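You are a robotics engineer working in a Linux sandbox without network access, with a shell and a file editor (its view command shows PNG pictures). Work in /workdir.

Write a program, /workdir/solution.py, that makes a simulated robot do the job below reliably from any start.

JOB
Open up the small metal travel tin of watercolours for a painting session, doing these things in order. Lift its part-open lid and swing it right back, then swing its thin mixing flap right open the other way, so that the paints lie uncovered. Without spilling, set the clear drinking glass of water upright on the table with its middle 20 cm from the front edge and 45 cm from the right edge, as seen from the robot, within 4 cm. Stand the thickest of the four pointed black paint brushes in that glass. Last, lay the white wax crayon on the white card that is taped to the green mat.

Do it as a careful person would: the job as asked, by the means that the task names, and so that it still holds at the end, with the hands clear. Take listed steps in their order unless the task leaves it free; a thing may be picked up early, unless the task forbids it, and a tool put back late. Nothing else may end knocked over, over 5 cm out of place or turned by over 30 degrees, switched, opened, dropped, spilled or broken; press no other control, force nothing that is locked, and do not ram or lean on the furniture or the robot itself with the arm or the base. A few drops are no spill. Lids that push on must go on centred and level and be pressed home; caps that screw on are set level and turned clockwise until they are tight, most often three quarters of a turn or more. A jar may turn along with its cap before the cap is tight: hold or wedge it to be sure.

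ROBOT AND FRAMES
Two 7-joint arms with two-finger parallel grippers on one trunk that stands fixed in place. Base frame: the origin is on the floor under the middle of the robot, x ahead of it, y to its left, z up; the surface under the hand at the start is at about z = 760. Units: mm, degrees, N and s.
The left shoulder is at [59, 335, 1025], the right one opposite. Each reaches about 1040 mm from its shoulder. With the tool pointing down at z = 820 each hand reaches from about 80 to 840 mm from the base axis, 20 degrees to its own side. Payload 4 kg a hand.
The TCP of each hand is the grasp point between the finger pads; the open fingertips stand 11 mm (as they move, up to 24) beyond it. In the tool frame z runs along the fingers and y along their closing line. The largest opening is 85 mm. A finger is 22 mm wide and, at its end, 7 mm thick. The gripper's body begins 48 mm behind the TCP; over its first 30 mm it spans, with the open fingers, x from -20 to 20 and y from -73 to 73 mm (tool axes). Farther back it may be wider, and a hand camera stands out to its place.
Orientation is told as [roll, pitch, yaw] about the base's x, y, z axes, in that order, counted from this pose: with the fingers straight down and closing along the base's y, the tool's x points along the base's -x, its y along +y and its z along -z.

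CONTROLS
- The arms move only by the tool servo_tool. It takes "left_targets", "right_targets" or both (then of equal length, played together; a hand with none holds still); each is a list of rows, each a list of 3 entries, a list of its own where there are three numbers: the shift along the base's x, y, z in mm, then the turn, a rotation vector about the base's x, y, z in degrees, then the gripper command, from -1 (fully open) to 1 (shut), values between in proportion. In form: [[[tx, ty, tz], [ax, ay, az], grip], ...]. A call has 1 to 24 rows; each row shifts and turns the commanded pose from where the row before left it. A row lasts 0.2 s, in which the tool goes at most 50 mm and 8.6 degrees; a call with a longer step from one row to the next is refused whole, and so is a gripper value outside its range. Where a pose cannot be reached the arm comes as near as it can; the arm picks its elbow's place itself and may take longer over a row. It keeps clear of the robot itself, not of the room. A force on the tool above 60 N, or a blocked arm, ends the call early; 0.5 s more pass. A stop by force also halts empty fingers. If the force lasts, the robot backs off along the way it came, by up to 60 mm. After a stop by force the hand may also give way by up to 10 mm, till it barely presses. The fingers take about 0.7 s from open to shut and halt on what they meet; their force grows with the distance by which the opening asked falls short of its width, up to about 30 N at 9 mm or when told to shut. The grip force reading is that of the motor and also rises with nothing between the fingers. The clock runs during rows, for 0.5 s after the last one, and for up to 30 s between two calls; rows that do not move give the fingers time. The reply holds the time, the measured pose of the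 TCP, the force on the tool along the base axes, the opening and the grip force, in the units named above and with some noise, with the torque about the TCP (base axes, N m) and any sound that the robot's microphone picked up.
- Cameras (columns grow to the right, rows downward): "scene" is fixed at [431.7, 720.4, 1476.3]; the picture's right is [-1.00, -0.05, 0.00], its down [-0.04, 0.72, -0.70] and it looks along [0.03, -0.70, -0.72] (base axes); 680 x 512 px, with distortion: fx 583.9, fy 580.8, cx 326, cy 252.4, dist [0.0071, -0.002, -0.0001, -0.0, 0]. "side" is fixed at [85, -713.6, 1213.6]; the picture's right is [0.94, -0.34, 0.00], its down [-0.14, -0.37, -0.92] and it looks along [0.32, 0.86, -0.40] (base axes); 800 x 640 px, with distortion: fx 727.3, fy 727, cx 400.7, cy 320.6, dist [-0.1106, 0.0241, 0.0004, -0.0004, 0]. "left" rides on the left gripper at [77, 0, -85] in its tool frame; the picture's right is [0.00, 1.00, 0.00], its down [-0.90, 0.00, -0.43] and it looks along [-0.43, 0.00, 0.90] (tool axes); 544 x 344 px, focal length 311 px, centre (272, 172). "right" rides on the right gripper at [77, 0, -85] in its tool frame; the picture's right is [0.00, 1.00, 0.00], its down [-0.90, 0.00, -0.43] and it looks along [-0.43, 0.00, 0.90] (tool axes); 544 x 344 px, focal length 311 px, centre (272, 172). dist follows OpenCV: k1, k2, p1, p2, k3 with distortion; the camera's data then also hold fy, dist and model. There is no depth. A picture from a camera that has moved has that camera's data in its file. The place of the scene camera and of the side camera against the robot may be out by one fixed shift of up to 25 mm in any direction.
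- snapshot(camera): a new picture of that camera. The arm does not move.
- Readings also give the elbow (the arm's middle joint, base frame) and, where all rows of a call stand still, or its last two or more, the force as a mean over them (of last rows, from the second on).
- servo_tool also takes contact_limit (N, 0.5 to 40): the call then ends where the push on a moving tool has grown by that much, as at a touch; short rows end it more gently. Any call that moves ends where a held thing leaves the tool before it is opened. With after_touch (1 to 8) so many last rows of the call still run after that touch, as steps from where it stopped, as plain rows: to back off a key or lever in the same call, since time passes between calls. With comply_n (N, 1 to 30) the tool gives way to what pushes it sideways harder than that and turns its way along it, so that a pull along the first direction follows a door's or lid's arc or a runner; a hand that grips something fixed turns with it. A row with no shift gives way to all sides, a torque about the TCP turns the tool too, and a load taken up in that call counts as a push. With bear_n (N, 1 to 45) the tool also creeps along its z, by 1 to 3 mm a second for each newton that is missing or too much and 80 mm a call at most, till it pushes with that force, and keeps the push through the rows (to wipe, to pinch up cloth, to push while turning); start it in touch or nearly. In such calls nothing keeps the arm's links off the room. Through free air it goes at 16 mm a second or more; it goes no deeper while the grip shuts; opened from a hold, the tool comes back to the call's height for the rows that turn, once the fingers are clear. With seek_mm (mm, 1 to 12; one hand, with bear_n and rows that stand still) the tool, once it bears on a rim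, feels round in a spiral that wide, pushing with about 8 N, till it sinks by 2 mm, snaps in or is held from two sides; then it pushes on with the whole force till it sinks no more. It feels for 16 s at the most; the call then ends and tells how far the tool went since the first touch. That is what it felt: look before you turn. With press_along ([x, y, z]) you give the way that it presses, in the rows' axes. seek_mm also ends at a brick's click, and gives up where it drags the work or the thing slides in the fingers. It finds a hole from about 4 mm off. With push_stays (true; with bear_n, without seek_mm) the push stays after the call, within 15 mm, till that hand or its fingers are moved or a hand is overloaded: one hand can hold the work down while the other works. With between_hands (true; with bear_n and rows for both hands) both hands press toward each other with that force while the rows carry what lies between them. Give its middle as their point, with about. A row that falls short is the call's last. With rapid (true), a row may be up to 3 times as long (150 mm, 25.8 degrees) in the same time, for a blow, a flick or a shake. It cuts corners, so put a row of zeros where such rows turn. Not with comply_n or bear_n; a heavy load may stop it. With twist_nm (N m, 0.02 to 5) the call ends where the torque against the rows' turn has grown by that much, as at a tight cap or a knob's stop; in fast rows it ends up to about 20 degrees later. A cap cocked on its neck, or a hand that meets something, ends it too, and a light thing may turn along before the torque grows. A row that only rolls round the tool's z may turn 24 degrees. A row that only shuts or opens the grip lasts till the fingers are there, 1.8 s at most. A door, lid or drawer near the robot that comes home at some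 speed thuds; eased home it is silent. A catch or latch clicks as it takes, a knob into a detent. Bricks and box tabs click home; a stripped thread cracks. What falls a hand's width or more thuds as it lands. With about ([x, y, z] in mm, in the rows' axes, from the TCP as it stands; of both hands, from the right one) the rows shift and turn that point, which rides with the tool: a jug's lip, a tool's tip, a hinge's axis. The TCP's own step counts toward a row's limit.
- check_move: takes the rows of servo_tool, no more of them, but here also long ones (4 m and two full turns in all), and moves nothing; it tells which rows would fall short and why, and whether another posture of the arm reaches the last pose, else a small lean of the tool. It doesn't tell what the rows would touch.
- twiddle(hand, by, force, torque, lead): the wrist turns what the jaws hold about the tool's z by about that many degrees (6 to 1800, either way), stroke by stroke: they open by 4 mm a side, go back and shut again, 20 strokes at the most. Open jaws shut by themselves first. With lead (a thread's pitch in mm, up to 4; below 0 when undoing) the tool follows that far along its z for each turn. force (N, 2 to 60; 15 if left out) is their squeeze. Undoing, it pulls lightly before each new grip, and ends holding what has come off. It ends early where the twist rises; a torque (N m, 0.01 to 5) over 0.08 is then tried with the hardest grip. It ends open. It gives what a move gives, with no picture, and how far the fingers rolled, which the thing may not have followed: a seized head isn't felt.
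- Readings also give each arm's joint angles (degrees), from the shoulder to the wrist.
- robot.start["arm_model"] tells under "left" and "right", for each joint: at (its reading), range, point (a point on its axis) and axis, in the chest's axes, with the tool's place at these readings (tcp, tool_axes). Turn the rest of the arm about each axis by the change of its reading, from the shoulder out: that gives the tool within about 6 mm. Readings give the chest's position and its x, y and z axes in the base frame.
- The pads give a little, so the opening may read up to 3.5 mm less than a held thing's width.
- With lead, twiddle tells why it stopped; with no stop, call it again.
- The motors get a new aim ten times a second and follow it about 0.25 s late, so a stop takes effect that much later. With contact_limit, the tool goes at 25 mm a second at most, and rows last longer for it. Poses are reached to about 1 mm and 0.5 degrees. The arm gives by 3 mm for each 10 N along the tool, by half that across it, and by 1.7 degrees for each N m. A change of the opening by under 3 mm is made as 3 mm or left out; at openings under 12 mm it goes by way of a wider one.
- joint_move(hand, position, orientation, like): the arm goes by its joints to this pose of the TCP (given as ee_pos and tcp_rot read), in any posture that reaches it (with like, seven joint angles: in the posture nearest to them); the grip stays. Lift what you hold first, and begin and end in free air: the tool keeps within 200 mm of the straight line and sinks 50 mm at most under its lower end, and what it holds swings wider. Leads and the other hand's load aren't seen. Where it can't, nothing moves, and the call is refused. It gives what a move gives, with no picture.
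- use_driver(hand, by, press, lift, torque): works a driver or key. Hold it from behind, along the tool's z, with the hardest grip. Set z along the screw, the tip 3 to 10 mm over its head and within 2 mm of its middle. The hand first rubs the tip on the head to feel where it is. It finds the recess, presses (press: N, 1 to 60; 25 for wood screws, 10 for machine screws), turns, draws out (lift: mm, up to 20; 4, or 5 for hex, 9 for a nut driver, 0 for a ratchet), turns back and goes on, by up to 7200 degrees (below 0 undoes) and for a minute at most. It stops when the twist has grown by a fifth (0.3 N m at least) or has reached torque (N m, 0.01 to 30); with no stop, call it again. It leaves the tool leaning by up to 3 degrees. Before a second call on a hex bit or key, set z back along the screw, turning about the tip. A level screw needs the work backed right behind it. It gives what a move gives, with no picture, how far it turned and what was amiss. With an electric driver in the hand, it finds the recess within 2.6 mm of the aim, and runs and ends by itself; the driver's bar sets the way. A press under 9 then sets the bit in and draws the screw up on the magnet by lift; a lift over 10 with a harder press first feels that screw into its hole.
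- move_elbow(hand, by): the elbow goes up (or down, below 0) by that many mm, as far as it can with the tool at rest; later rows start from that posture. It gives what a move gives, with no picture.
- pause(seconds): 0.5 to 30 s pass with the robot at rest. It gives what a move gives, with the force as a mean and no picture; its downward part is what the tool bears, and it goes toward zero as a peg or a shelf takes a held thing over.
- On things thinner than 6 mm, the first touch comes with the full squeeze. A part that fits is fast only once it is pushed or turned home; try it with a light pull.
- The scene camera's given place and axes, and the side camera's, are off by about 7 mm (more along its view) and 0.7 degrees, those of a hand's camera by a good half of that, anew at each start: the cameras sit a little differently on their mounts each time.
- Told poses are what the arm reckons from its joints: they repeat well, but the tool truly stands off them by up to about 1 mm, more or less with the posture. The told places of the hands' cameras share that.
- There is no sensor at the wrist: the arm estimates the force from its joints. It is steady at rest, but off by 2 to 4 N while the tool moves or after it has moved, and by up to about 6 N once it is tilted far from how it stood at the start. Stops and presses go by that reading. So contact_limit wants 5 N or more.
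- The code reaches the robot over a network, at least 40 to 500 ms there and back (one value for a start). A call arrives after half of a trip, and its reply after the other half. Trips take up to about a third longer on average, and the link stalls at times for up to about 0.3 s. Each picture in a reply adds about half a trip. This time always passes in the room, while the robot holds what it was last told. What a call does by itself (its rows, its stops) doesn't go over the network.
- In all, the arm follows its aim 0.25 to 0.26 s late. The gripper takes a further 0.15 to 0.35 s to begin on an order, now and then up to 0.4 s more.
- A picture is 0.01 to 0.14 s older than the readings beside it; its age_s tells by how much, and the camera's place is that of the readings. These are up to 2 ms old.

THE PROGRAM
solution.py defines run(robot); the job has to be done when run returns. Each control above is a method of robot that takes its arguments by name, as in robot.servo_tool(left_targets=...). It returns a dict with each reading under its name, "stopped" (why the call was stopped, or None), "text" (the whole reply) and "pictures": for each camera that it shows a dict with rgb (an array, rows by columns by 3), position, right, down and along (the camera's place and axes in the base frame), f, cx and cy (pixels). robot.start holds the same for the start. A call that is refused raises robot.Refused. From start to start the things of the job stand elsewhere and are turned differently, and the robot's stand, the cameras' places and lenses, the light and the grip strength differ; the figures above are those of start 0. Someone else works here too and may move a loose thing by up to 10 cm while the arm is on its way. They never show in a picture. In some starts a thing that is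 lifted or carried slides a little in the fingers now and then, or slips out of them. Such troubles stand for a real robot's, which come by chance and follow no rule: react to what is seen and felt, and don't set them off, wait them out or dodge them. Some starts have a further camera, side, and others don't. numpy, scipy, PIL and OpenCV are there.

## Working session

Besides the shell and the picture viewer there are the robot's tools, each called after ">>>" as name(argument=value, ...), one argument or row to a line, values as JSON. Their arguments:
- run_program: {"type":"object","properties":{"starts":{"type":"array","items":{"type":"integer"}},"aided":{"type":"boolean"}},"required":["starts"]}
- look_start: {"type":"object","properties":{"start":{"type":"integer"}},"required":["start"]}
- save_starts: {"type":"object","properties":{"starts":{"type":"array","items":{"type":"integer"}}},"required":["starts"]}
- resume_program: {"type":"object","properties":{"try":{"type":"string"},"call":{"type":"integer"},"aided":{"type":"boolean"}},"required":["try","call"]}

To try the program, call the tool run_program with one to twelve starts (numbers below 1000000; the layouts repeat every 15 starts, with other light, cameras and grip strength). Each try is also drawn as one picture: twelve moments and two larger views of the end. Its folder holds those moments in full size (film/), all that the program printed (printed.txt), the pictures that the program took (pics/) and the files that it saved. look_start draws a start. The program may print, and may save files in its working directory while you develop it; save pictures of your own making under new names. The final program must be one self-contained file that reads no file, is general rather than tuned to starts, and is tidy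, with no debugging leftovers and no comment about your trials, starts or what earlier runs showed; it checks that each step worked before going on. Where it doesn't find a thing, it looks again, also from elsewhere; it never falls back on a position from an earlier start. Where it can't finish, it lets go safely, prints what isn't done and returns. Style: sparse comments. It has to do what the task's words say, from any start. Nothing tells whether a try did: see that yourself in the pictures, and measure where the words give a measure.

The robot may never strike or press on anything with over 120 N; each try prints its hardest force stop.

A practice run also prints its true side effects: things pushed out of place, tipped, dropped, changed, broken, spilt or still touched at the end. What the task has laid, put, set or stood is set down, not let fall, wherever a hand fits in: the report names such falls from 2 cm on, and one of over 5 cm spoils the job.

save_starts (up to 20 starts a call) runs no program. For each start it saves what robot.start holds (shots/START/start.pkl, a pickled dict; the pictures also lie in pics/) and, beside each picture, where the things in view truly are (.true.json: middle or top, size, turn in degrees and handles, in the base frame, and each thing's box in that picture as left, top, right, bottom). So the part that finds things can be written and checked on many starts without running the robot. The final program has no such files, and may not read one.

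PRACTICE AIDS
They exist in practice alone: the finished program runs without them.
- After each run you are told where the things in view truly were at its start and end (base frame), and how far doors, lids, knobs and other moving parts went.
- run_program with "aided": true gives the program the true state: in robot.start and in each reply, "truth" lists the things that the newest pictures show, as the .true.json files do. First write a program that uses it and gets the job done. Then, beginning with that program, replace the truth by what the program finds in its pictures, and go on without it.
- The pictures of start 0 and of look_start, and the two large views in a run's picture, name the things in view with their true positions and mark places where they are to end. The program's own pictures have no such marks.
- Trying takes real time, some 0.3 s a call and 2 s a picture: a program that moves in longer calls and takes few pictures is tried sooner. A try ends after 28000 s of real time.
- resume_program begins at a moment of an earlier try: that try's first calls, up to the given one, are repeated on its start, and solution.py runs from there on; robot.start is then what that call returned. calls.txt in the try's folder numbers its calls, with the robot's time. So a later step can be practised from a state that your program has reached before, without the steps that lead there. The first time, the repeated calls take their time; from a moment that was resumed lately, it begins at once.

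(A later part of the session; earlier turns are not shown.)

View /workdir/runs/014_start62/film.png

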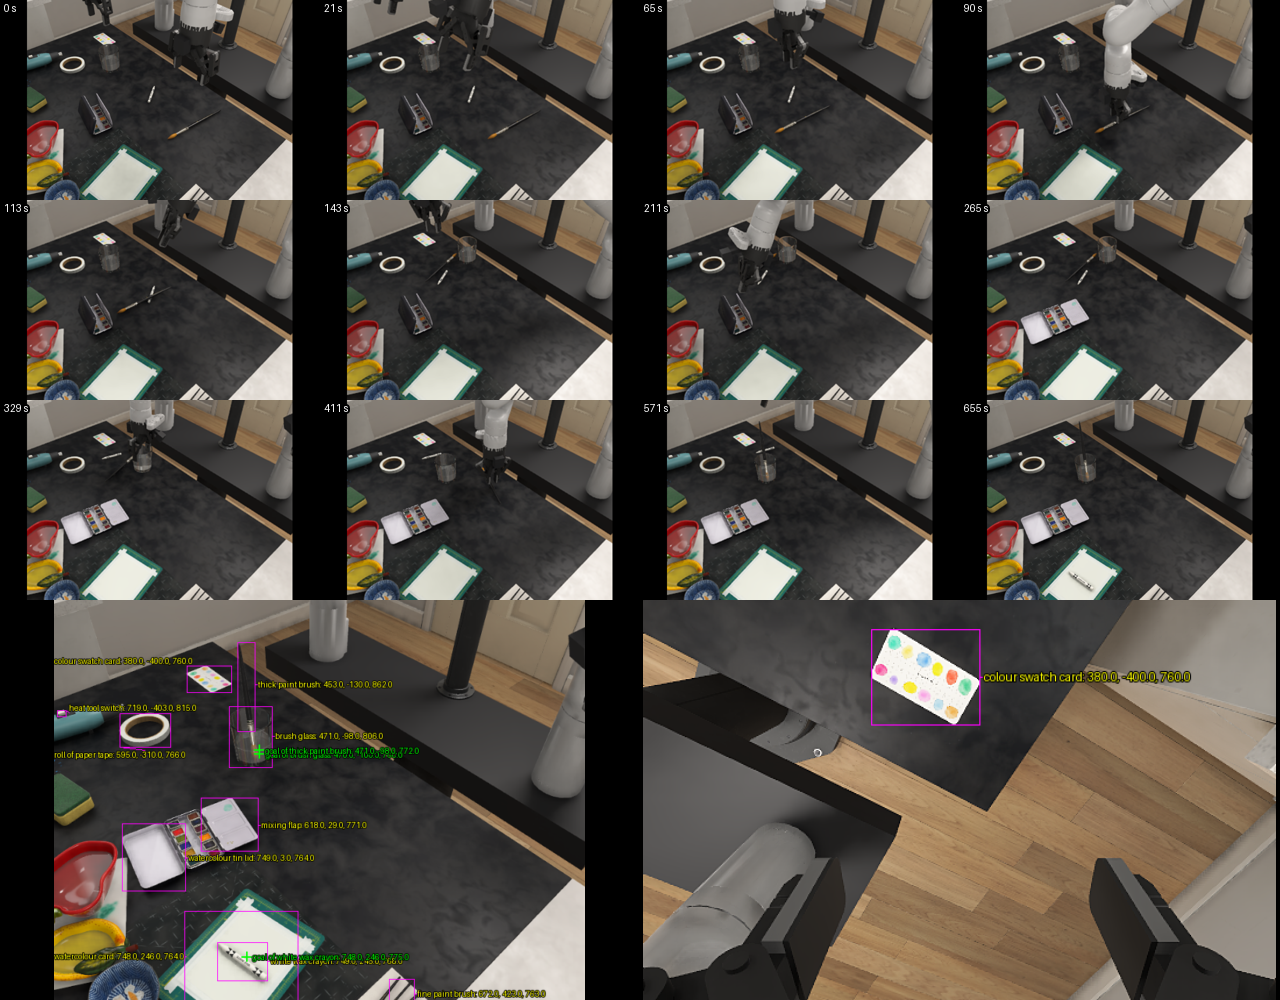

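```bash
cd /workdir && ls && wc -l src/*.py && cat src/40_job.py
```

```text
build.sh
dev
lg.sh
mont.py
pics
pv.py
runs
shots
solution.py
src
start0
tab.py
v
   74 src/00_head.py
  148 src/10_view.py
  327 src/20_detect.py
  219 src/30_arm.py
   82 src/35_room.py
  469 src/40_job.py
 1319 total


# ---------------------------------------------------------------- the job

GLASS_FROM_FRONT, GLASS_FROM_RIGHT = 200.0, 450.0
GLASS_GRIP, GLASS_LIFT, STICK_LIFT = 70.0, 16.0, 30.0
ATTEMPTS = 14
WORKING_GRASPS = {
    BRUSH: [Grasp(BRUSH, along, 180, 0, opening) for opening in (30, 22) for along in (-28, -45)],
    CRAYON: [Grasp(CRAYON, -3, twist, 0, opening) for opening in (30, 18) for twist in (0, 180)],
}
SPARE_GRASPS = {
    stick: [Grasp(stick, along, twist, pitch, 2 * stick.radius + slack)
            for pitch in (0, 20, -20, 40, -40) for slack in (18, 9) for along in alongs for twist in (0, 180)]
    for stick, alongs in ((BRUSH, (0, 25, -30, 50, -55)), (CRAYON, (-3, 14, -20, 26, -36)))
}


class Job:
    """Each step looks first and returns True if it finds its work done; otherwise it does the work."""

    def __init__(self, robot):
        self.rig = Rig(robot)
        self.first_views, self.layout, self.goal = [], None, None
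        self.held = self.doubted = None
        self.failures = 0

    # ------------------------------------------------------------ finding things

    def survey(self):
        views = self.rig.sweep(higher=30.0 * (self.failures % 3))
        mounts, support = calibrate(views, [0, 1] * (len(views) // 2))
        if support < 100:
            raise Trouble("the pictures of the table don't fit together")
        self.rig.left.mount, self.rig.right.mount = mounts
        self.first_views = views + self.first_views[:2 * len(views)]
        corner, card = table_corner(self.first_views), card_pose(views)
        if corner is None or card is None:
            raise Trouble("the card isn't in sight" if corner else "the table's edges aren't in sight")
        glasses = [place for place in glass_places(self.first_views, Grid.workspace(1.5))
                   if corner.local(place)[:2].min() > 0]
        if not glasses:
            raise Trouble("the glass isn't in sight")
        poses = {}
        for thing in (TIN, BRUSH, CRAYON):
            found = []
            for view in (views[::-1] if thing is TIN else views):
                found += [(score, pose) for score, pose in thing.search(view, Grid.workspace(2.0))
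                          if score > 0.5 and corner.local(pose.centre)[:2].min() > 0]
                if found and max(found)[0] > thing.sure + 0.1:
                    break
            if not found:
                raise Trouble(f"the {thing.name} isn't in sight")
            poses[thing] = max(found)[1]
        self.layout = Layout(views, corner, card, glasses[0], poses)
        self.goal = corner.world([GLASS_FROM_FRONT, GLASS_FROM_RIGHT, 0])
        return True

    def look_at(self, place, arm):
        if apart(place, arm.shoulder) > 830:
            arm = self.rig.nearest(place)
        return self.rig.only(arm).look_down(place)

    def looks(self, place, arm):
        """Pictures for a search: from above the place, then from around it, then of the whole table."""
        yield self.look_at(place, arm)
        for yaw in (90, 0, -90, 180):
            yield self.look_at(np.maximum(place + 130 * heading(yaw), (300, -np.inf, 0)), arm)
        yield from self.rig.sweep()

    def is_new(self, thing, score, pose):
        """Whether a faint find is something that wasn't there at first and isn't the tin or the glass."""
        return (thing is not TIN and self.layout.clearance(pose.centre, thing) > 3
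                and max(thing.refine(view, pose)[0] for view in self.first_views) < 0.6 * score)

    def seek(self, thing, arm):
        last, faint = self.layout.poses[thing], []
        for count, view in enumerate(self.looks(last.centre, arm)):
            score, pose = thing.refine(view, last)
            if score > thing.sure or (score > 0.45 and apart(pose, last) < 5):
                return pose
            for grid in (Grid.around(last, 80, 2.0), Grid.around(last, 260, 2.0) if count < 5 else Grid.workspace(2.0)):
                for score, pose in thing.search(view, grid):
                    if score < 0.42 or not self.layout.on_table(pose.centre):
                        continue
                    seen_before = any(earlier < count and apart(pose, other) < 6 for earlier, other in faint)
                    if score > thing.sure or (count >= 4 and seen_before and self.is_new(thing, score, pose)):
                        return pose
                    faint.append((count, pose))
        raise Trouble(f"the {thing.name} isn't in sight")

    def find(self, thing, arm):
        """Where a thing lies, once two pictures agree on it."""
        for _ in range(6):
            last = self.layout.poses[thing]
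            pose = self.layout.poses[thing] = self.seek(thing, arm)
            if apart(pose, last) < 5 and abs(wrap(pose.yaw - last.yaw)) < 5:
                return pose
        raise Trouble(f"the {thing.name} doesn't come to rest")

    def confirm(self, thing, arm, pose):
        """A last look from close by; a doubt that a fresh search has cleared isn't raised again."""
        if (self.doubted is None or apart(self.doubted, pose) > 3) and not thing.lies_at(arm.look(), pose):
            self.doubted = pose
            raise Trouble(f"the {thing.name} is no longer where it was")

    def find_glass(self, arm):
        """Where the glass stands, and a picture of it from above."""
        views = []
        for view in self.looks(self.layout.glass, arm):
            views.append(view)
            guesses = [self.layout.glass] if len(views) == 1 else glass_places(views, Grid.workspace(1.5))
            for guess in [guess for guess in guesses if self.layout.on_table(guess)][:1]:
                overhead = view if len(views) == 1 else self.look_at(guess, arm)
                place = rim_near(overhead, guess, 10)
                if place is not None:
                    self.layout.glass = place
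                    return place, overhead
        raise Trouble("the glass isn't in sight")

    def find_card(self, arm):
        for view in self.looks(self.layout.card.centre, arm):
            card = card_pose([view])
            if card:
                self.layout.card = card
                return card
        raise Trouble("the card isn't in sight")

    # ------------------------------------------------------------ the tin

    def open_lid(self):
        return self.open_leaf(LID)

    def open_flap(self):
        return self.open_leaf(FLAP)

    def open_leaf(self, leaf):
        arm = self.rig.nearest(self.layout.poses[TIN])
        tin = self.find(TIN, arm)
        views = [arm.look(), self.look_at(tin.world([-40, 80 * arm.side, 0]), arm)]
        angle = leaf_angle(views, tin, leaf)
        if angle > 165 and TIN.rows(views[0], [tin])[leaf.side > 0] > 0.6:
            self.layout.raised.discard(leaf)
            return True
        self.layout.raised.add(leaf)
        if self.failures > 4 or not self.make_room(lambda points: self.layout.from_tin(points) < 5, arm):
            ways = (self.leaf_way(arm, tin, leaf, min(angle, 150.0), across, pitch)
                    for pitch in (25, 10) for across in (0, 30, -30))
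            self.swing(arm, tin, max(ways, key=lambda way: min(
                20, *(self.layout.hand_clearance(aim, SHUT, TIN) for aim in way))))
        return False

    @staticmethod
    def leaf_way(arm, tin, leaf, angle, across, pitch):
        """Aims that bring the shut fingers in behind the leaf's free edge and lead it round its hinge."""
        facing = np.cos(np.radians(tin.yaw - arm.outward(tin))) > 0
        angles = arm.wound(tin.yaw + 180 * facing, tin), pitch
        sideways, _, forward = tool_axes(*angles).T

        def inward(angle):
            return leaf_point(tin, leaf, angle - 90, 1) - leaf_point(tin, leaf, angle, 0)

        def touching(angle):
            stand_off = 11 * abs(sideways @ inward(angle)) - leaf.depth
            return leaf_point(tin, leaf, angle, 49, across) + stand_off * inward(angle)

        entry = leaf_point(tin, leaf, angle, leaf.length - 5, across) + 20 * inward(angle)
        points = [entry - 60 * forward, entry, *map(touching, np.linspace(angle + 5, 150 if angle < 120 else 168, 6))]
        return [aim_with([0, 0, finger_reach(SHUT)], point, *angles) for point in points]

    def swing(self, arm, tin, way):
        arm.travel(way[0])
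        self.confirm(TIN, arm, tin)
        arm.jaws(SHUT)
        if not arm.feel(way[1], speed=25, near=3):
            raise Trouble("the fingers met the tin")
        self.confirm(TIN, arm, tin)
        arm.go(*way[2:], speed=25, touch=8)
        arm.rise()

    # ------------------------------------------------------------ the glass

    def place_glass(self):
        arm = self.rig.nearest(self.layout.glass, self.goal)
        glass, _ = self.find_glass(arm)
        if apart(glass, self.goal) < (25 if self.layout.brush_lean is None else 38):
            return True
        if self.layout.brush_lean is not None:
            raise Trouble("the glass has moved with the brush in it")
        if self.make_room(lambda points: np.linalg.norm(points - self.goal, axis=1) < GLASS_RADIUS + 15, arm):
            return False
        arm = self.rig.only(self.rig.nearest(glass, self.goal))
        self.take_glass(arm, glass, bearing(self.goal - glass))
        self.carry_glass(arm, self.goal)
        self.let_go()
        return False

    def take_glass(self, arm, glass, course):
        """Centre the hand on the rim and grip along the course, so that a glass that slides down can't be tipped."""
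        yaw = arm.easy_yaw(glass) + wrap(2 * (course + 90 - arm.easy_yaw(glass))) / 2
        arm.travel(aim_at(above(glass, GLASS_HEIGHT + 23), yaw))
        for _ in range(4):
            glass = rim_near(arm.look(), glass, 12)
            if glass is None:
                raise Trouble("the glass has moved")
            if abs((glass - arm.position) @ arm.axes[:, 1]) < 0.7 and apart(glass, arm.position) < 2:
                break
            arm.go(aim_at(above(glass, GLASS_HEIGHT + 23), yaw), speed=30)
        if not arm.feel(aim_at(above(glass, GLASS_GRIP), yaw), speed=15, near=3):
            raise Trouble("a finger met the glass")
        if rim_near(arm.look(), glass, 6) is None:
            raise Trouble("the glass isn't between the fingers")
        arm.jaws(SHUT)
        self.held = arm, arm.position[2]
        if not 72 < arm.opening < 83:
            raise Trouble("the fingers don't hold the glass")

    def carry_glass(self, arm, target):
        start = raised(arm.aim, GLASS_LIFT) * (1, 1, 1, 1, 0, 0)
        end = aim_at(above(target, start[2] - TABLE), start[3])
        via = self.layout.detours(start, end, GLASS_RADIUS + 15, GLASS)[0]
        arm.go(start, speed=30)
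        way = [via, end]
        for _ in range(12 + int(apart(start, end) / 15)):
            if rim_near(arm.look(), arm.position, 8, GLASS_LIFT) is None:
                raise Trouble("the glass has slid in the fingers")
            step = (way[0] - arm.aim) * 45 / max(apart(way[0], arm.position), 45)
            try:
                arm.go(at_level(arm.aim + step, start[2]), speed=25, touch=5)
            finally:
                self.layout.glass = above(arm.position, 0)
            way = way[apart(way[0], arm.position) < 3:]
            if not way:
                return
        raise Trouble("something is in the way of the glass")

    # ------------------------------------------------------------ brush and crayon

    def holds(self, pose, grasps, arms):
        """The grasps for which there is room and reach, each with its arm and aim."""
        for grasp, arm in product(grasps, arms):
            aim = grasp.aim(arm, pose)
            way_in = np.linspace(aim, arm.overhead(aim), 8)
            if (arm.reaches(raised(aim, 30))
                    and all(self.layout.hand_clearance(step, grasp.opening, grasp.stick) > 3 for step in way_in)):
                yield grasp, arm, aim

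    def pick(self, grasp, arm, aim, pose):
        stick = grasp.stick
        self.rig.only(arm).travel(arm.overhead(aim))
        arm.jaws(grasp.opening)
        arm.go(raised(aim, 25), speed=150)
        if not arm.feel(aim, speed=15, near=1):
            if arm.position[2] - aim[2] > 6:
                raise Trouble(f"a finger met something beside the {stick.name}")
            arm.go(raised(arm.aim, 1), speed=25)
        if grasp in WORKING_GRASPS[stick]:
            self.confirm(stick, arm, pose)
        arm.jaws(SHUT)
        if not -3.5 < arm.opening - 2 * stick.radius_at(grasp.along) < 3:
            raise Trouble(f"the fingers missed the {stick.name}")
        self.held = arm, aim[2]
        arm.go(raised(aim, STICK_LIFT), speed=50)

    def low_way(self, stick, arm, ends):
        """A way to one of the ends on which a stick that was just picked up can't fall far."""
        start = arm.aim
        held = (self.layout.poses[stick].world(stick.axis) + STICK_LIFT * UP - arm.position) @ arm.axes

        def has_room(step):
            return (arm.reaches(step) and self.layout.hand_clearance(step, 10, stick) > 5
                    and self.layout.clearance(step[:3] + held @ tool_axes(*step[3:]).T, stick).min() > 6)

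        for end in ends:
            for via in self.layout.detours(start, end, 60, stick)[:12]:
                for yaw in (via[3], start[3], end[3]):
                    way = [aim_at(via[:3], yaw, *via[4:]), end]
                    if all(has_room(step) for leg in zip([start] + way, way) for step in np.linspace(*leg, 16)[1:]):
                        return way
        return None

    def carry(self, stick, arm, way):
        try:
            arm.go(*way, speed=100)
        except Trouble:
            self.layout.poses[stick] = Pose(*arm.position[:2], arm.aim[3])
            raise

    def lay(self, grasp, arm, aim, pose):
        end = raised(aim, STICK_LIFT - CARD_HEIGHT)
        self.carry(grasp.stick, arm, self.low_way(grasp.stick, arm, [end]) or arm.route_to(end))
        self.layout.poses[grasp.stick] = pose
        self.held = arm, aim[2]
        self.let_go(grasp.opening)

    def move_aside(self, stick, pose):
        """Take a stick by any hold and lay it where it is out of the way and easy to take properly."""
        spots = self.layout.free_poses(stick, self.goal)
        left = self.rig.left
        for grasp, arm, aim in self.holds(pose, SPARE_GRASPS[stick], self.rig.arms):
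            if not arm.can_go(*arm.route_to(aim)):
                continue
            for spot in spots:
                drop = grasp.aim(arm, spot)
                if (arm.reaches(raised(drop, 60)) and abs(drop[3] - aim[3]) < 100
                        and abs(drop[3] - arm.easy_yaw(drop)) < WRIST_RANGE - 25
                        and any(abs(later[3] - left.easy_yaw(later)) < WRIST_RANGE - 35 and left.reaches(raised(later, 90))
                                for _, _, later in self.holds(spot, WORKING_GRASPS[stick][:2], [left]))):
                    self.pick(grasp, arm, aim, pose)
                    self.lay(grasp, arm, drop, spot)
                    return
        raise Trouble(f"there is no room to take the {stick.name}")

    def make_room(self, in_the_way, arm):
        """Move a stick aside if some of its points are in the way, and tell whether there was one."""
        for stick in (BRUSH, CRAYON):
            if (in_the_way(self.layout.poses[stick].world(stick.axis)).any()
                    and in_the_way(self.find(stick, arm).world(stick.axis)).any()):
                self.move_aside(stick, self.layout.poses[stick])
                return True
        return False

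    def stand_brush(self):
        arm = self.rig.left
        glass, view = self.find_glass(arm)
        bristles = [spot for spot in spots(view, Grid.around(glass, 60, 1.0), GLASS_FLOOR + 18, ORANGE, 10.0)
                    if apart(spot, glass) < 27]
        self.layout.brush_lean = bearing(glass - bristles[0]) if bristles else None
        if bristles:
            return True
        if apart(glass, self.goal) > 30:
            self.place_glass()
            return False
        pose = self.find(BRUSH, arm)
        for grasp, _, aim in self.holds(pose, WORKING_GRASPS[BRUSH], [arm]):
            if arm.can_go(*arm.route_to(aim)):
                self.pick(grasp, arm, aim, pose)
                try:
                    self.insert_brush(arm, grasp)
                finally:
                    if self.held and arm.opening > 3:
                        arm.travel(raised(aim, 70))
                return False
        self.move_aside(BRUSH, pose)
        return False

    def insert_brush(self, arm, grasp):
        """Tip the brush up, put its point in the corner of the glass's floor and lean it on the rim."""
        glass = self.layout.glass
        lean = arm.wound(arm.outward(glass) - 73, glass)
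        pad = np.array([0, 0, finger_reach(10.0) + 1 - BRUSH.radius])
        tip, droop = pad + (BRUSH.ends[1] - grasp.along, 0, 0), 0.0

        def aim(place, out, height, slope):
            return aim_with(tip, above(place + out * heading(lean), height), lean, droop - slope)

        stages = [at_level(aim_at(glass + distance * heading(lean + 220), lean), arm.position[2])
                  for distance in (170, 230)]
        way = self.low_way(BRUSH, arm, stages) or arm.route_to(at_level(stages[0], CRUISE))
        self.carry(BRUSH, arm, way + [aim(place, 0, GLASS_HEIGHT + 40, 62)
                                      for place in (glass + 110 * heading(lean + 210), glass)])
        view = self.watch(above(glass, GLASS_HEIGHT + 40), lean + 75)
        glass = rim_near(view, glass, 15)
        if glass is None:
            raise Trouble("the glass has moved")
        tip, droop = self.brush_in_hand(arm, view, pad)
        arm.go(aim(glass, 0, GLASS_HEIGHT + 25, 62), aim(glass, -12, GLASS_HEIGHT - 35, 62), speed=50)
        if not arm.feel(aim(glass, -20, GLASS_FLOOR + 18, 62), speed=20, near=5):
            raise Trouble("the brush met something on its way into the glass")
        arm.feel(aim(glass, -27, GLASS_FLOOR + 1, 54), speed=15, near=5)
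        arm.jaws(30)
        self.held, self.layout.brush_lean = None, lean
        arm.go(arm.aim - aim_at(70 * arm.axes[:, 2], 0), speed=60)
        arm.go(at_level(arm.aim, CRUISE + 15))

    def watch(self, point, direction):
        """A slanting picture of a point from this direction, by the right hand."""
        arm = self.rig.right
        camera = point + 235 * heading(direction) + 260 * UP
        arm.travel(arm.overhead(aim_with(arm.camera, camera, arm.wound(direction + 180, camera), -10)))
        view = arm.look()
        arm.park()
        return view

    @staticmethod
    def brush_in_hand(arm, view, pad):
        """The brush's point in the tool frame, and the angle by which it droops from its hold."""
        plane = np.array([(1, 0, 0), (0, 0, -1), (0, 1, 0)], float)
        view = view.relative(arm.position + arm.axes @ pad, plane @ arm.axes.T)
        bristles = spots(view, Grid((85, -70), (155, 30), 1.0), 0.0, ORANGE, 15.0)
        if not bristles or np.hypot(*bristles[0][:2]) < 99:
            raise Trouble("the brush doesn't sit right in the fingers")
        point = bristles[0] + (BRUSH.ends[1] - BRISTLES) * heading(bearing(bristles[0]))
        return pad + point[:2] @ plane[:2], -bearing(point)

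    def lay_crayon(self):
        arm = self.rig.left
        card = self.find_card(arm)
        pose = self.find(CRAYON, arm)
        if (np.abs(card.local(pose.world(CRAYON.axis))[:, :2]) < np.divide(CARD_SIZE, 2)).all():
            return True
        spots = [(Pose(*card.world([short, 0, 0])[:2], card.yaw + yaw), roll)
                 for short in (0, -12, 12, -24, 24) for roll in (0, 4, -4, 8, -8) for yaw in (90, -90)]
        plans = []
        for grasp, _, aim in self.holds(pose, WORKING_GRASPS[CRAYON], [arm]):
            for spot, roll in spots:
                drop = grasp.aim(arm, spot, CARD_HEIGHT, roll)
                if arm.reaches(raised(drop, 30)):
                    cost = abs(drop[3] - aim[3]) + 10 * (apart(spot, card) + abs(roll) - 3 * grasp.opening)
                    plans.append((cost, grasp, aim, drop, spot))
        for _, grasp, aim, drop, spot in sorted(plans, key=lambda plan: plan[0])[:12]:
            if arm.can_go(*arm.route_to(aim), drop):
                self.pick(grasp, arm, aim, pose)
                self.lay(grasp, arm, drop, spot)
                return False
        self.move_aside(CRAYON, pose)
        return False

    # ------------------------------------------------------------ the order of things

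    def let_go(self, opening=None):
        """Set down what is held, open the fingers and draw the hand up."""
        arm, level = self.held
        if arm.opening > 3:
            arm.feel(at_level(arm.aim, level - 1), speed=12, near=4)
        arm.jaws(opening or min(arm.opening + 20, OPEN))
        self.held = None
        arm.go(raised(arm.aim, 35), speed=50)
        arm.rise()

    def make_safe(self):
        try:
            if self.held:
                self.let_go()
            for arm in self.rig.arms:
                arm.jaws(min(arm.opening + 10, OPEN))
                arm.rise()
        except Trouble as trouble:
            print(f"While letting go: {trouble}")

    def complete(self, step):
        self.failures = 0
        for _ in range(ATTEMPTS):
            try:
                if step():
                    return True
            except Trouble as trouble:
                print(f"Trouble: {trouble}")
                self.failures += 1
                self.make_safe()
        return False

    def run(self):
        steps = [("open the lid", self.open_lid), ("open the flap", self.open_flap),
                 ("place the glass", self.place_glass), ("stand the brush in the glass", self.stand_brush),
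                 ("lay the crayon on the card", self.lay_crayon)]
        to_do = list(steps)
        if self.complete(self.survey):
            while to_do and self.complete(to_do[0][1]):
                to_do.pop(0)
        if not to_do:
            to_do = [(name, step) for name, step in steps if not self.complete(step)]
        for arm in self.rig.arms:
            self.complete(lambda: arm.park() or True)
        print("Not done: " + "; ".join(name for name, _ in to_do) if to_do else "All done.")


def run(robot):
    Job(robot).run()
```

```bash
cd /workdir && cat src/00_head.py src/30_arm.py src/35_room.py
```

```text
"""Set up a watercolour session: open the tin, place the glass, stand the brush in it, lay the crayon on the card."""
from collections import namedtuple
from copy import copy
from itertools import combinations, product

import cv2
import numpy as np
from scipy.ndimage import gaussian_filter1d, median_filter
from scipy.optimize import least_squares, minimize
from scipy.spatial.transform import Rotation

UP = np.array([0.0, 0.0, 1.0])
FLAT = np.array([1.0, 1.0, 0.0])
FINGERS_DOWN = np.diag([-1.0, 1.0, -1.0])
TABLE = 760.0


def turn(vector):
    return Rotation.from_rotvec(vector, degrees=True).as_matrix()


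def turn_between(first, second):
    return Rotation.from_matrix(second @ first.T).as_rotvec(degrees=True)


def tool_axes(yaw, pitch=0.0, roll=0.0):
    return Rotation.from_euler("xyz", [roll, pitch, yaw], degrees=True).as_matrix() @ FINGERS_DOWN


def heading(yaw):
    return np.array([np.cos(np.radians(yaw)), np.sin(np.radians(yaw)), 0.0])


def bearing(vector):
    return float(np.degrees(np.arctan2(vector[1], vector[0])))


def wrap(angle):
    return (angle + 180.0) % 360.0 - 180.0


def above(point, height):
    return np.array([point[0], point[1], TABLE + height])


def apart(first, second):
    return float(np.hypot(first[0] - second[0], first[1] - second[1]))


def finger_reach(opening):
    """How far the fingertips stand beyond the TCP."""
    return float(np.sqrt(57.1 ** 2 - (opening / 2 - 4.9) ** 2) - 32.0)


def lattice(*ranges):
    return np.stack(np.meshgrid(*ranges, indexing="ij"), -1).astype(float)


class Pose(namedtuple("Pose", "x y yaw")):
    """A place on the table; local coordinates are along, across and height."""

    @property
    def centre(self):
        return above(self, 0.0)

    @property
    def axes(self):
        return np.array([heading(self.yaw), heading(self.yaw + 90.0), UP])

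    def world(self, local):
        return self.centre + np.asarray(local, float) @ self.axes

    def local(self, points):
        return (np.asarray(points, float) - self.centre) @ self.axes.T


# ---------------------------------------------------------------- the arms

OPEN, SHUT = 85.0, 0.0
CRUISE = TABLE + 250.0
WRIST_RANGE = 172.0


class Trouble(Exception):
    """This attempt went wrong; another may succeed."""


def aim_at(position, yaw, pitch=0.0, roll=0.0):
    """A tool pose as x, y, z, yaw, pitch, roll; the yaw counts whole turns of the wrist too."""
    return np.array([*position, yaw, pitch, roll], float)


def aim_with(point, position, *angles):
    """The tool pose that brings this point of the tool frame to the position."""
    return aim_at(position - tool_axes(*angles) @ point, *angles)


def raised(aim, height):
    return aim + [0, 0, height, 0, 0, 0]


def at_level(aim, level):
    return raised(aim, level - aim[2])


def hand_points(opening):
    """Points that fill the hand, in the tool frame."""
    gap, tip = opening / 2, finger_reach(opening)
    boxes = [(-11, 11, gap + 8, tip - 8, tip), (-11, 11, gap + 16, tip - 36, tip - 14),
             (-19, 19, gap + 32, tip - 50, tip - 38), (-20, 20, gap + 44, tip - 62, tip - 52),
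             (-20, 20, 68, -78, tip - 66), (-50, 97, 45, -115, -78), (-50, 80, 50, -260, -125)]
    return np.concatenate([
        lattice(*(np.linspace(low, high, 2 + int((high - low) / 14))
                  for low, high in ((back, front), (-half, half), (top, end)))).reshape(-1, 3)
        for back, front, half, top, end in boxes])


class Arm:
    def __init__(self, rig, name):
        self.rig, self.name, self.side = rig, name, 1 if name == "left" else -1
        start = rig.robot.start
        joints = np.array(start["arm_model"][name]["point"] + [start["arm_model"][name]["tcp"]])[[1, 3, 5, 7]]
        upper, lower, self.hand_length = np.linalg.norm(np.diff(joints, axis=0), axis=1)
        self.span = upper + lower
        self.shoulder = start["chest position"] + joints[0] @ np.array(start["chest axes"])
        self.camera = (np.array(start["pictures"][name]["position"]) - self.position) @ self.axes
        self.rest = aim_at(self.shoulder * FLAT + (320, self.side * 115, TABLE + 340), self.side * 150)
        self.grip, self.mount = -1.0, None

    def reading(self, key):
        return np.array(self.rig.state[f"{self.name}_{key}"], float)

    @property
    def position(self):
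        return self.reading("ee_pos")

    @property
    def axes(self):
        return tool_axes(*self.reading("tcp_rot")[::-1])

    @property
    def opening(self):
        return float(self.reading("opening"))

    @property
    def aim(self):
        roll, pitch, yaw = self.reading("tcp_rot")
        wound = self.easy_yaw(self.position) - self.side * self.reading("joint angles")[6]
        return aim_at(self.position, wound + wrap(yaw - wound), pitch, roll)

    def outward(self, place):
        return bearing(np.subtract(place[:2], self.shoulder[:2]))

    def easy_yaw(self, place):
        """The tool's yaw at this place with the wrist in the middle of its range."""
        return self.outward(place) + self.side * 167.0

    def wound(self, yaw, place):
        return self.easy_yaw(place) + wrap(yaw - self.easy_yaw(place))

    def reaches(self, aim):
        wrist = aim[:3] - self.hand_length * tool_axes(*aim[3:])[:, 2]
        return (265 < np.linalg.norm(wrist - self.shoulder) < self.span - 10
                and abs(aim[3] - self.easy_yaw(aim)) < WRIST_RANGE)

    def overhead(self, aim):
        """A pose at cruising height above the aim, drawn in as far as the arm's reach asks for."""
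        high = at_level(aim, max(aim[2], CRUISE))
        wrist = high[:3] - self.hand_length * tool_axes(*aim[3:])[:, 2] - self.shoulder
        excess = np.hypot(*wrist[:2]) - np.sqrt((self.span - 12) ** 2 - wrist[2] ** 2)
        high[:3] -= max(excess, 0.0) * heading(bearing(wrist))
        return high

    def rows(self, aims, speed, spin=37.0):
        rows, last = [], self.aim
        for aim in aims:
            seconds = max(np.linalg.norm((aim - last)[:3]) / speed, np.linalg.norm((aim - last)[3:]) / spin)
            for step in np.linspace(last, aim, int(seconds / 0.2) + 2)[1:]:
                swing = turn_between(tool_axes(*last[3:]), tool_axes(*step[3:]))
                rows.append([(step - last)[:3].tolist(), swing.tolist(), self.grip])
                last = step
        return rows

    def still(self, count):
        return [[[0.0] * 3, [0.0] * 3, self.grip]] * count

    def can_go(self, *aims):
        try:
            reply = self.rig.robot.check_move(**{f"{self.name}_targets": self.rows(aims, 750.0, 150.0)})
        except self.rig.robot.Refused:
            return False
        return "fall short" not in reply["text"]

    def go(self, *aims, speed=200.0, touch=None):
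        """Move through the aims; with touch (N), stop at a contact and tell whether there was one."""
        if self.rig.play({self: self.rows(aims, speed)}, touch):
            return True
        if (np.linalg.norm(self.position - aims[-1][:3]) > 12
                or np.linalg.norm(turn_between(self.axes, tool_axes(*aims[-1][3:]))) > 5):
            raise Trouble(f"the {self.name} arm fell short")
        return False

    def route_to(self, aim):
        first, last = self.overhead(self.aim), self.overhead(aim)
        steps = np.linspace(first, last, 2 + int(np.linalg.norm((last - first)[3:]) / 28))
        return [*map(self.overhead, steps), aim]

    def travel(self, aim):
        self.go(*self.route_to(aim))

    def rise(self):
        self.go(self.overhead(self.aim), speed=120.0)

    def park(self):
        if apart(self.position, self.rest) > 20:
            self.travel(self.rest)

    def feel(self, aim, speed, near):
        """Go to the aim gently; False if touches keep the tool from getting near it. One touch may be mere noise."""
        short = np.inf
        while self.go(aim, speed=speed, touch=5.5):
            before, short = short, np.linalg.norm(aim[:3] - self.position)
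            if short < near or short > before - 1.5:
                return short < near
        return True

    def jaws(self, opening):
        self.grip = 1.0 - 2.0 * opening / OPEN
        self.rig.play({self: self.still(1)})

    def look(self):
        self.rig.play({self: self.still(1)})
        picture = self.rig.robot.snapshot(camera=self.name)["pictures"][self.name]
        return View(picture, self.position, self.axes, self.opening, self.mount)

    def look_down(self, place):
        """A picture of a place from above, as straight as is easy for the arm."""
        distance, outward = min(apart(place, self.shoulder), 810.0), self.outward(place)
        slant = np.interp(distance, (300, 450), (20, 0))
        camera = above(self.shoulder + (distance + 355 * np.tan(np.radians(slant))) * heading(outward), 355)
        self.travel(aim_with(self.camera, camera, self.wound(outward + 180, place), 22 - slant))
        if self.grip > -1:
            self.jaws(OPEN)
        return self.look()


class Rig:
    """Both arms and the newest readings."""
    SWEEP = [(300, 250, 400, 8, 5), (480, 185, 300, 90, 0), (450, 220, 260, 180, 0), (620, 170, 320, 180, 25)]

    def __init__(self, robot):
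        self.robot, self.state = robot, robot.start
        self.arms = self.left, self.right = Arm(self, "left"), Arm(self, "right")

    def play(self, rows, touch=None):
        count = max(map(len, rows.values()))
        rows = {f"{arm.name}_targets": part + arm.still(count - len(part)) for arm, part in rows.items()}
        options = {"contact_limit": touch} if touch else {}
        for first in range(0, count, 24):
            try:
                self.state = self.robot.servo_tool(**{key: part[first:first + 24] for key, part in rows.items()},
                                                   **options)
            except self.robot.Refused as refusal:
                raise Trouble(f"a move was refused ({refusal})") from refusal
            reason = self.state["stopped"]
            if reason and touch and "changed" in reason:
                return True
            if reason:
                raise Trouble(reason)
        return False

    def wait(self, seconds):
        self.state = self.robot.pause(seconds=seconds)

    def nearest(self, *places):
        return min(self.arms, key=lambda arm: max(apart(place, arm.shoulder) for place in places))

    def only(self, arm):
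        """Get the other arm out of this one's way."""
        (self.right if arm is self.left else self.left).park()
        return arm

    def sweep(self, higher=0.0):
        """Pictures of the whole table, by the left and the right camera in turn."""
        views = []
        for arm in self.arms:
            arm.rise()
            arm.grip = -1.0
        for x, y, height, yaw, pitch in self.SWEEP:
            self.play({arm: arm.rows([aim_at((x, arm.side * (y + higher), TABLE + height + higher / 2), arm.side * yaw,
                                             pitch)], 200.0) for arm in self.arms})
            views += [arm.look() for arm in self.arms]
        return views


# ---------------------------------------------------------------- where there is room

class Grasp(namedtuple("Grasp", "stick along twist pitch opening")):
    """A hold on a lying stick; with a twist of 180 degrees its point is on the camera's side."""

    def aim(self, arm, pose, surface=0.0, roll=0.0):
        tip_height = 1.0 + np.abs(np.sin(np.radians([self.pitch, roll]))) @ (11.0, 20.0)
        place = pose.world([self.along, 0, surface + tip_height])
        return aim_with([0, 0, finger_reach(10.0)], place, arm.wound(pose.yaw + self.twist, place), self.pitch, roll)


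class Layout:
    """What is known of the things on the table."""

    def __init__(self, views, corner, card, glass, poses):
        self.corner, self.card, self.glass, self.poses = corner, card, glass, poses
        self.raised, self.brush_lean = {LID, FLAP}, None
        self.grid = Grid.workspace(2.0)
        clutter = ~bare(top_view(views, self.grid, 0.0))
        clutter &= np.minimum(self.from_sticks(self.grid.points), self.from_glass(self.grid.points)) > 12
        clutter = cv2.morphologyEx(clutter.astype(np.uint8), cv2.MORPH_OPEN, disc(2))
        clutter |= ~self.on_table(self.grid.points)
        self.from_clutter = cv2.distanceTransform(1 - clutter, cv2.DIST_L2, 5) * self.grid.step

    def on_table(self, points):
        return self.corner.local(points)[..., :2].min(-1) > 0

    def from_glass(self, points):
        beside = np.linalg.norm((points - self.glass)[..., :2], axis=-1) - GLASS_RADIUS
        return np.maximum(beside, points[..., 2] - TABLE - GLASS_HEIGHT)

    def from_tin(self, points):
        local = np.abs(self.poses[TIN].local(points))
        spread = (HINGE_OFFSET + LID.length, LID.half_width + 2, HINGE_HEIGHT + 2)
        upright = (HINGE_OFFSET + 10, LID.half_width + 2, HINGE_HEIGHT + LID.length * bool(self.raised))
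        return np.minimum((local - spread).max(-1), (local - upright).max(-1))

    def from_sticks(self, points, without=None):
        distance = np.full(points.shape[:-1], np.inf)
        for stick in {BRUSH, CRAYON} - {without}:
            (first, last), radius = self.poses[stick].world(stick.axis[[0, -1]]), stick.radius
            if stick is BRUSH and self.brush_lean is not None:
                first, last, radius = self.glass + 48 * UP, self.glass + 108 * heading(self.brush_lean) + 192 * UP, 18
            share = np.clip((points - first) @ (last - first) / np.sum((last - first) ** 2), 0, 1)[..., None]
            distance = np.minimum(distance, np.linalg.norm(points - first - share * (last - first), axis=-1) - radius)
        return distance

    def clearance(self, points, without):
        """The distance of points in space from the things of the job, but for one."""
        distances = [measure(points) for thing, measure in ((TIN, self.from_tin), (GLASS, self.from_glass))
                     if thing is not without]
        return np.min(distances + [self.from_sticks(points, without)], axis=0)

    def hand_clearance(self, aim, opening, without):
        points = aim[:3] + hand_points(opening) @ tool_axes(*aim[3:]).T
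        return float(self.clearance(points, without).min()) if points[:, 2].min() > TABLE - 1 else -99.0

    def free(self, points, without):
        """The distance of places on the table from anything else, the edges too."""
        points = points * FLAT + TABLE * UP
        return np.minimum(self.grid.read(self.from_clutter, points), self.clearance(points, without))

    def detours(self, start, end, room, without):
        """Poses to go by, first those that keep a carried thing over free table."""
        def cost(via):
            path = np.concatenate([np.linspace(start, via, 20), np.linspace(via, end, 20)])[:, :3]
            return np.maximum(room - self.free(path, without), 0).sum() + apart(start, via) + apart(via, end)

        aside = aim_at(heading(bearing(end - start) + 90), 0)
        return sorted((start + (end - start) * share + aside * offset
                       for share in (0.5, 0.3, 0.7) for offset in (0, 25, -25, 50, -50, 80, -80, 110, -110)), key=cost)

    def free_poses(self, stick, keep_off):
        """Poses at which a stick would lie well clear of everything, the nearest first."""
        old = self.poses[stick]
        offsets = lattice(*[np.arange(-300, 301, 25)] * 2, (0, 45, -45, 90, -90)).reshape(-1, 3)
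        points = laid_out(offsets + old, stick.axis)
        room = np.minimum(self.free(points, stick), np.linalg.norm((points - keep_off)[..., :2], axis=-1) - 100).min(1)
        cost = np.linalg.norm(offsets, axis=1) + 12 * np.maximum(50 - room, 0)
        return [Pose(*(offsets[index] + old)) for index in np.argsort(cost) if room[index] > 15]
```

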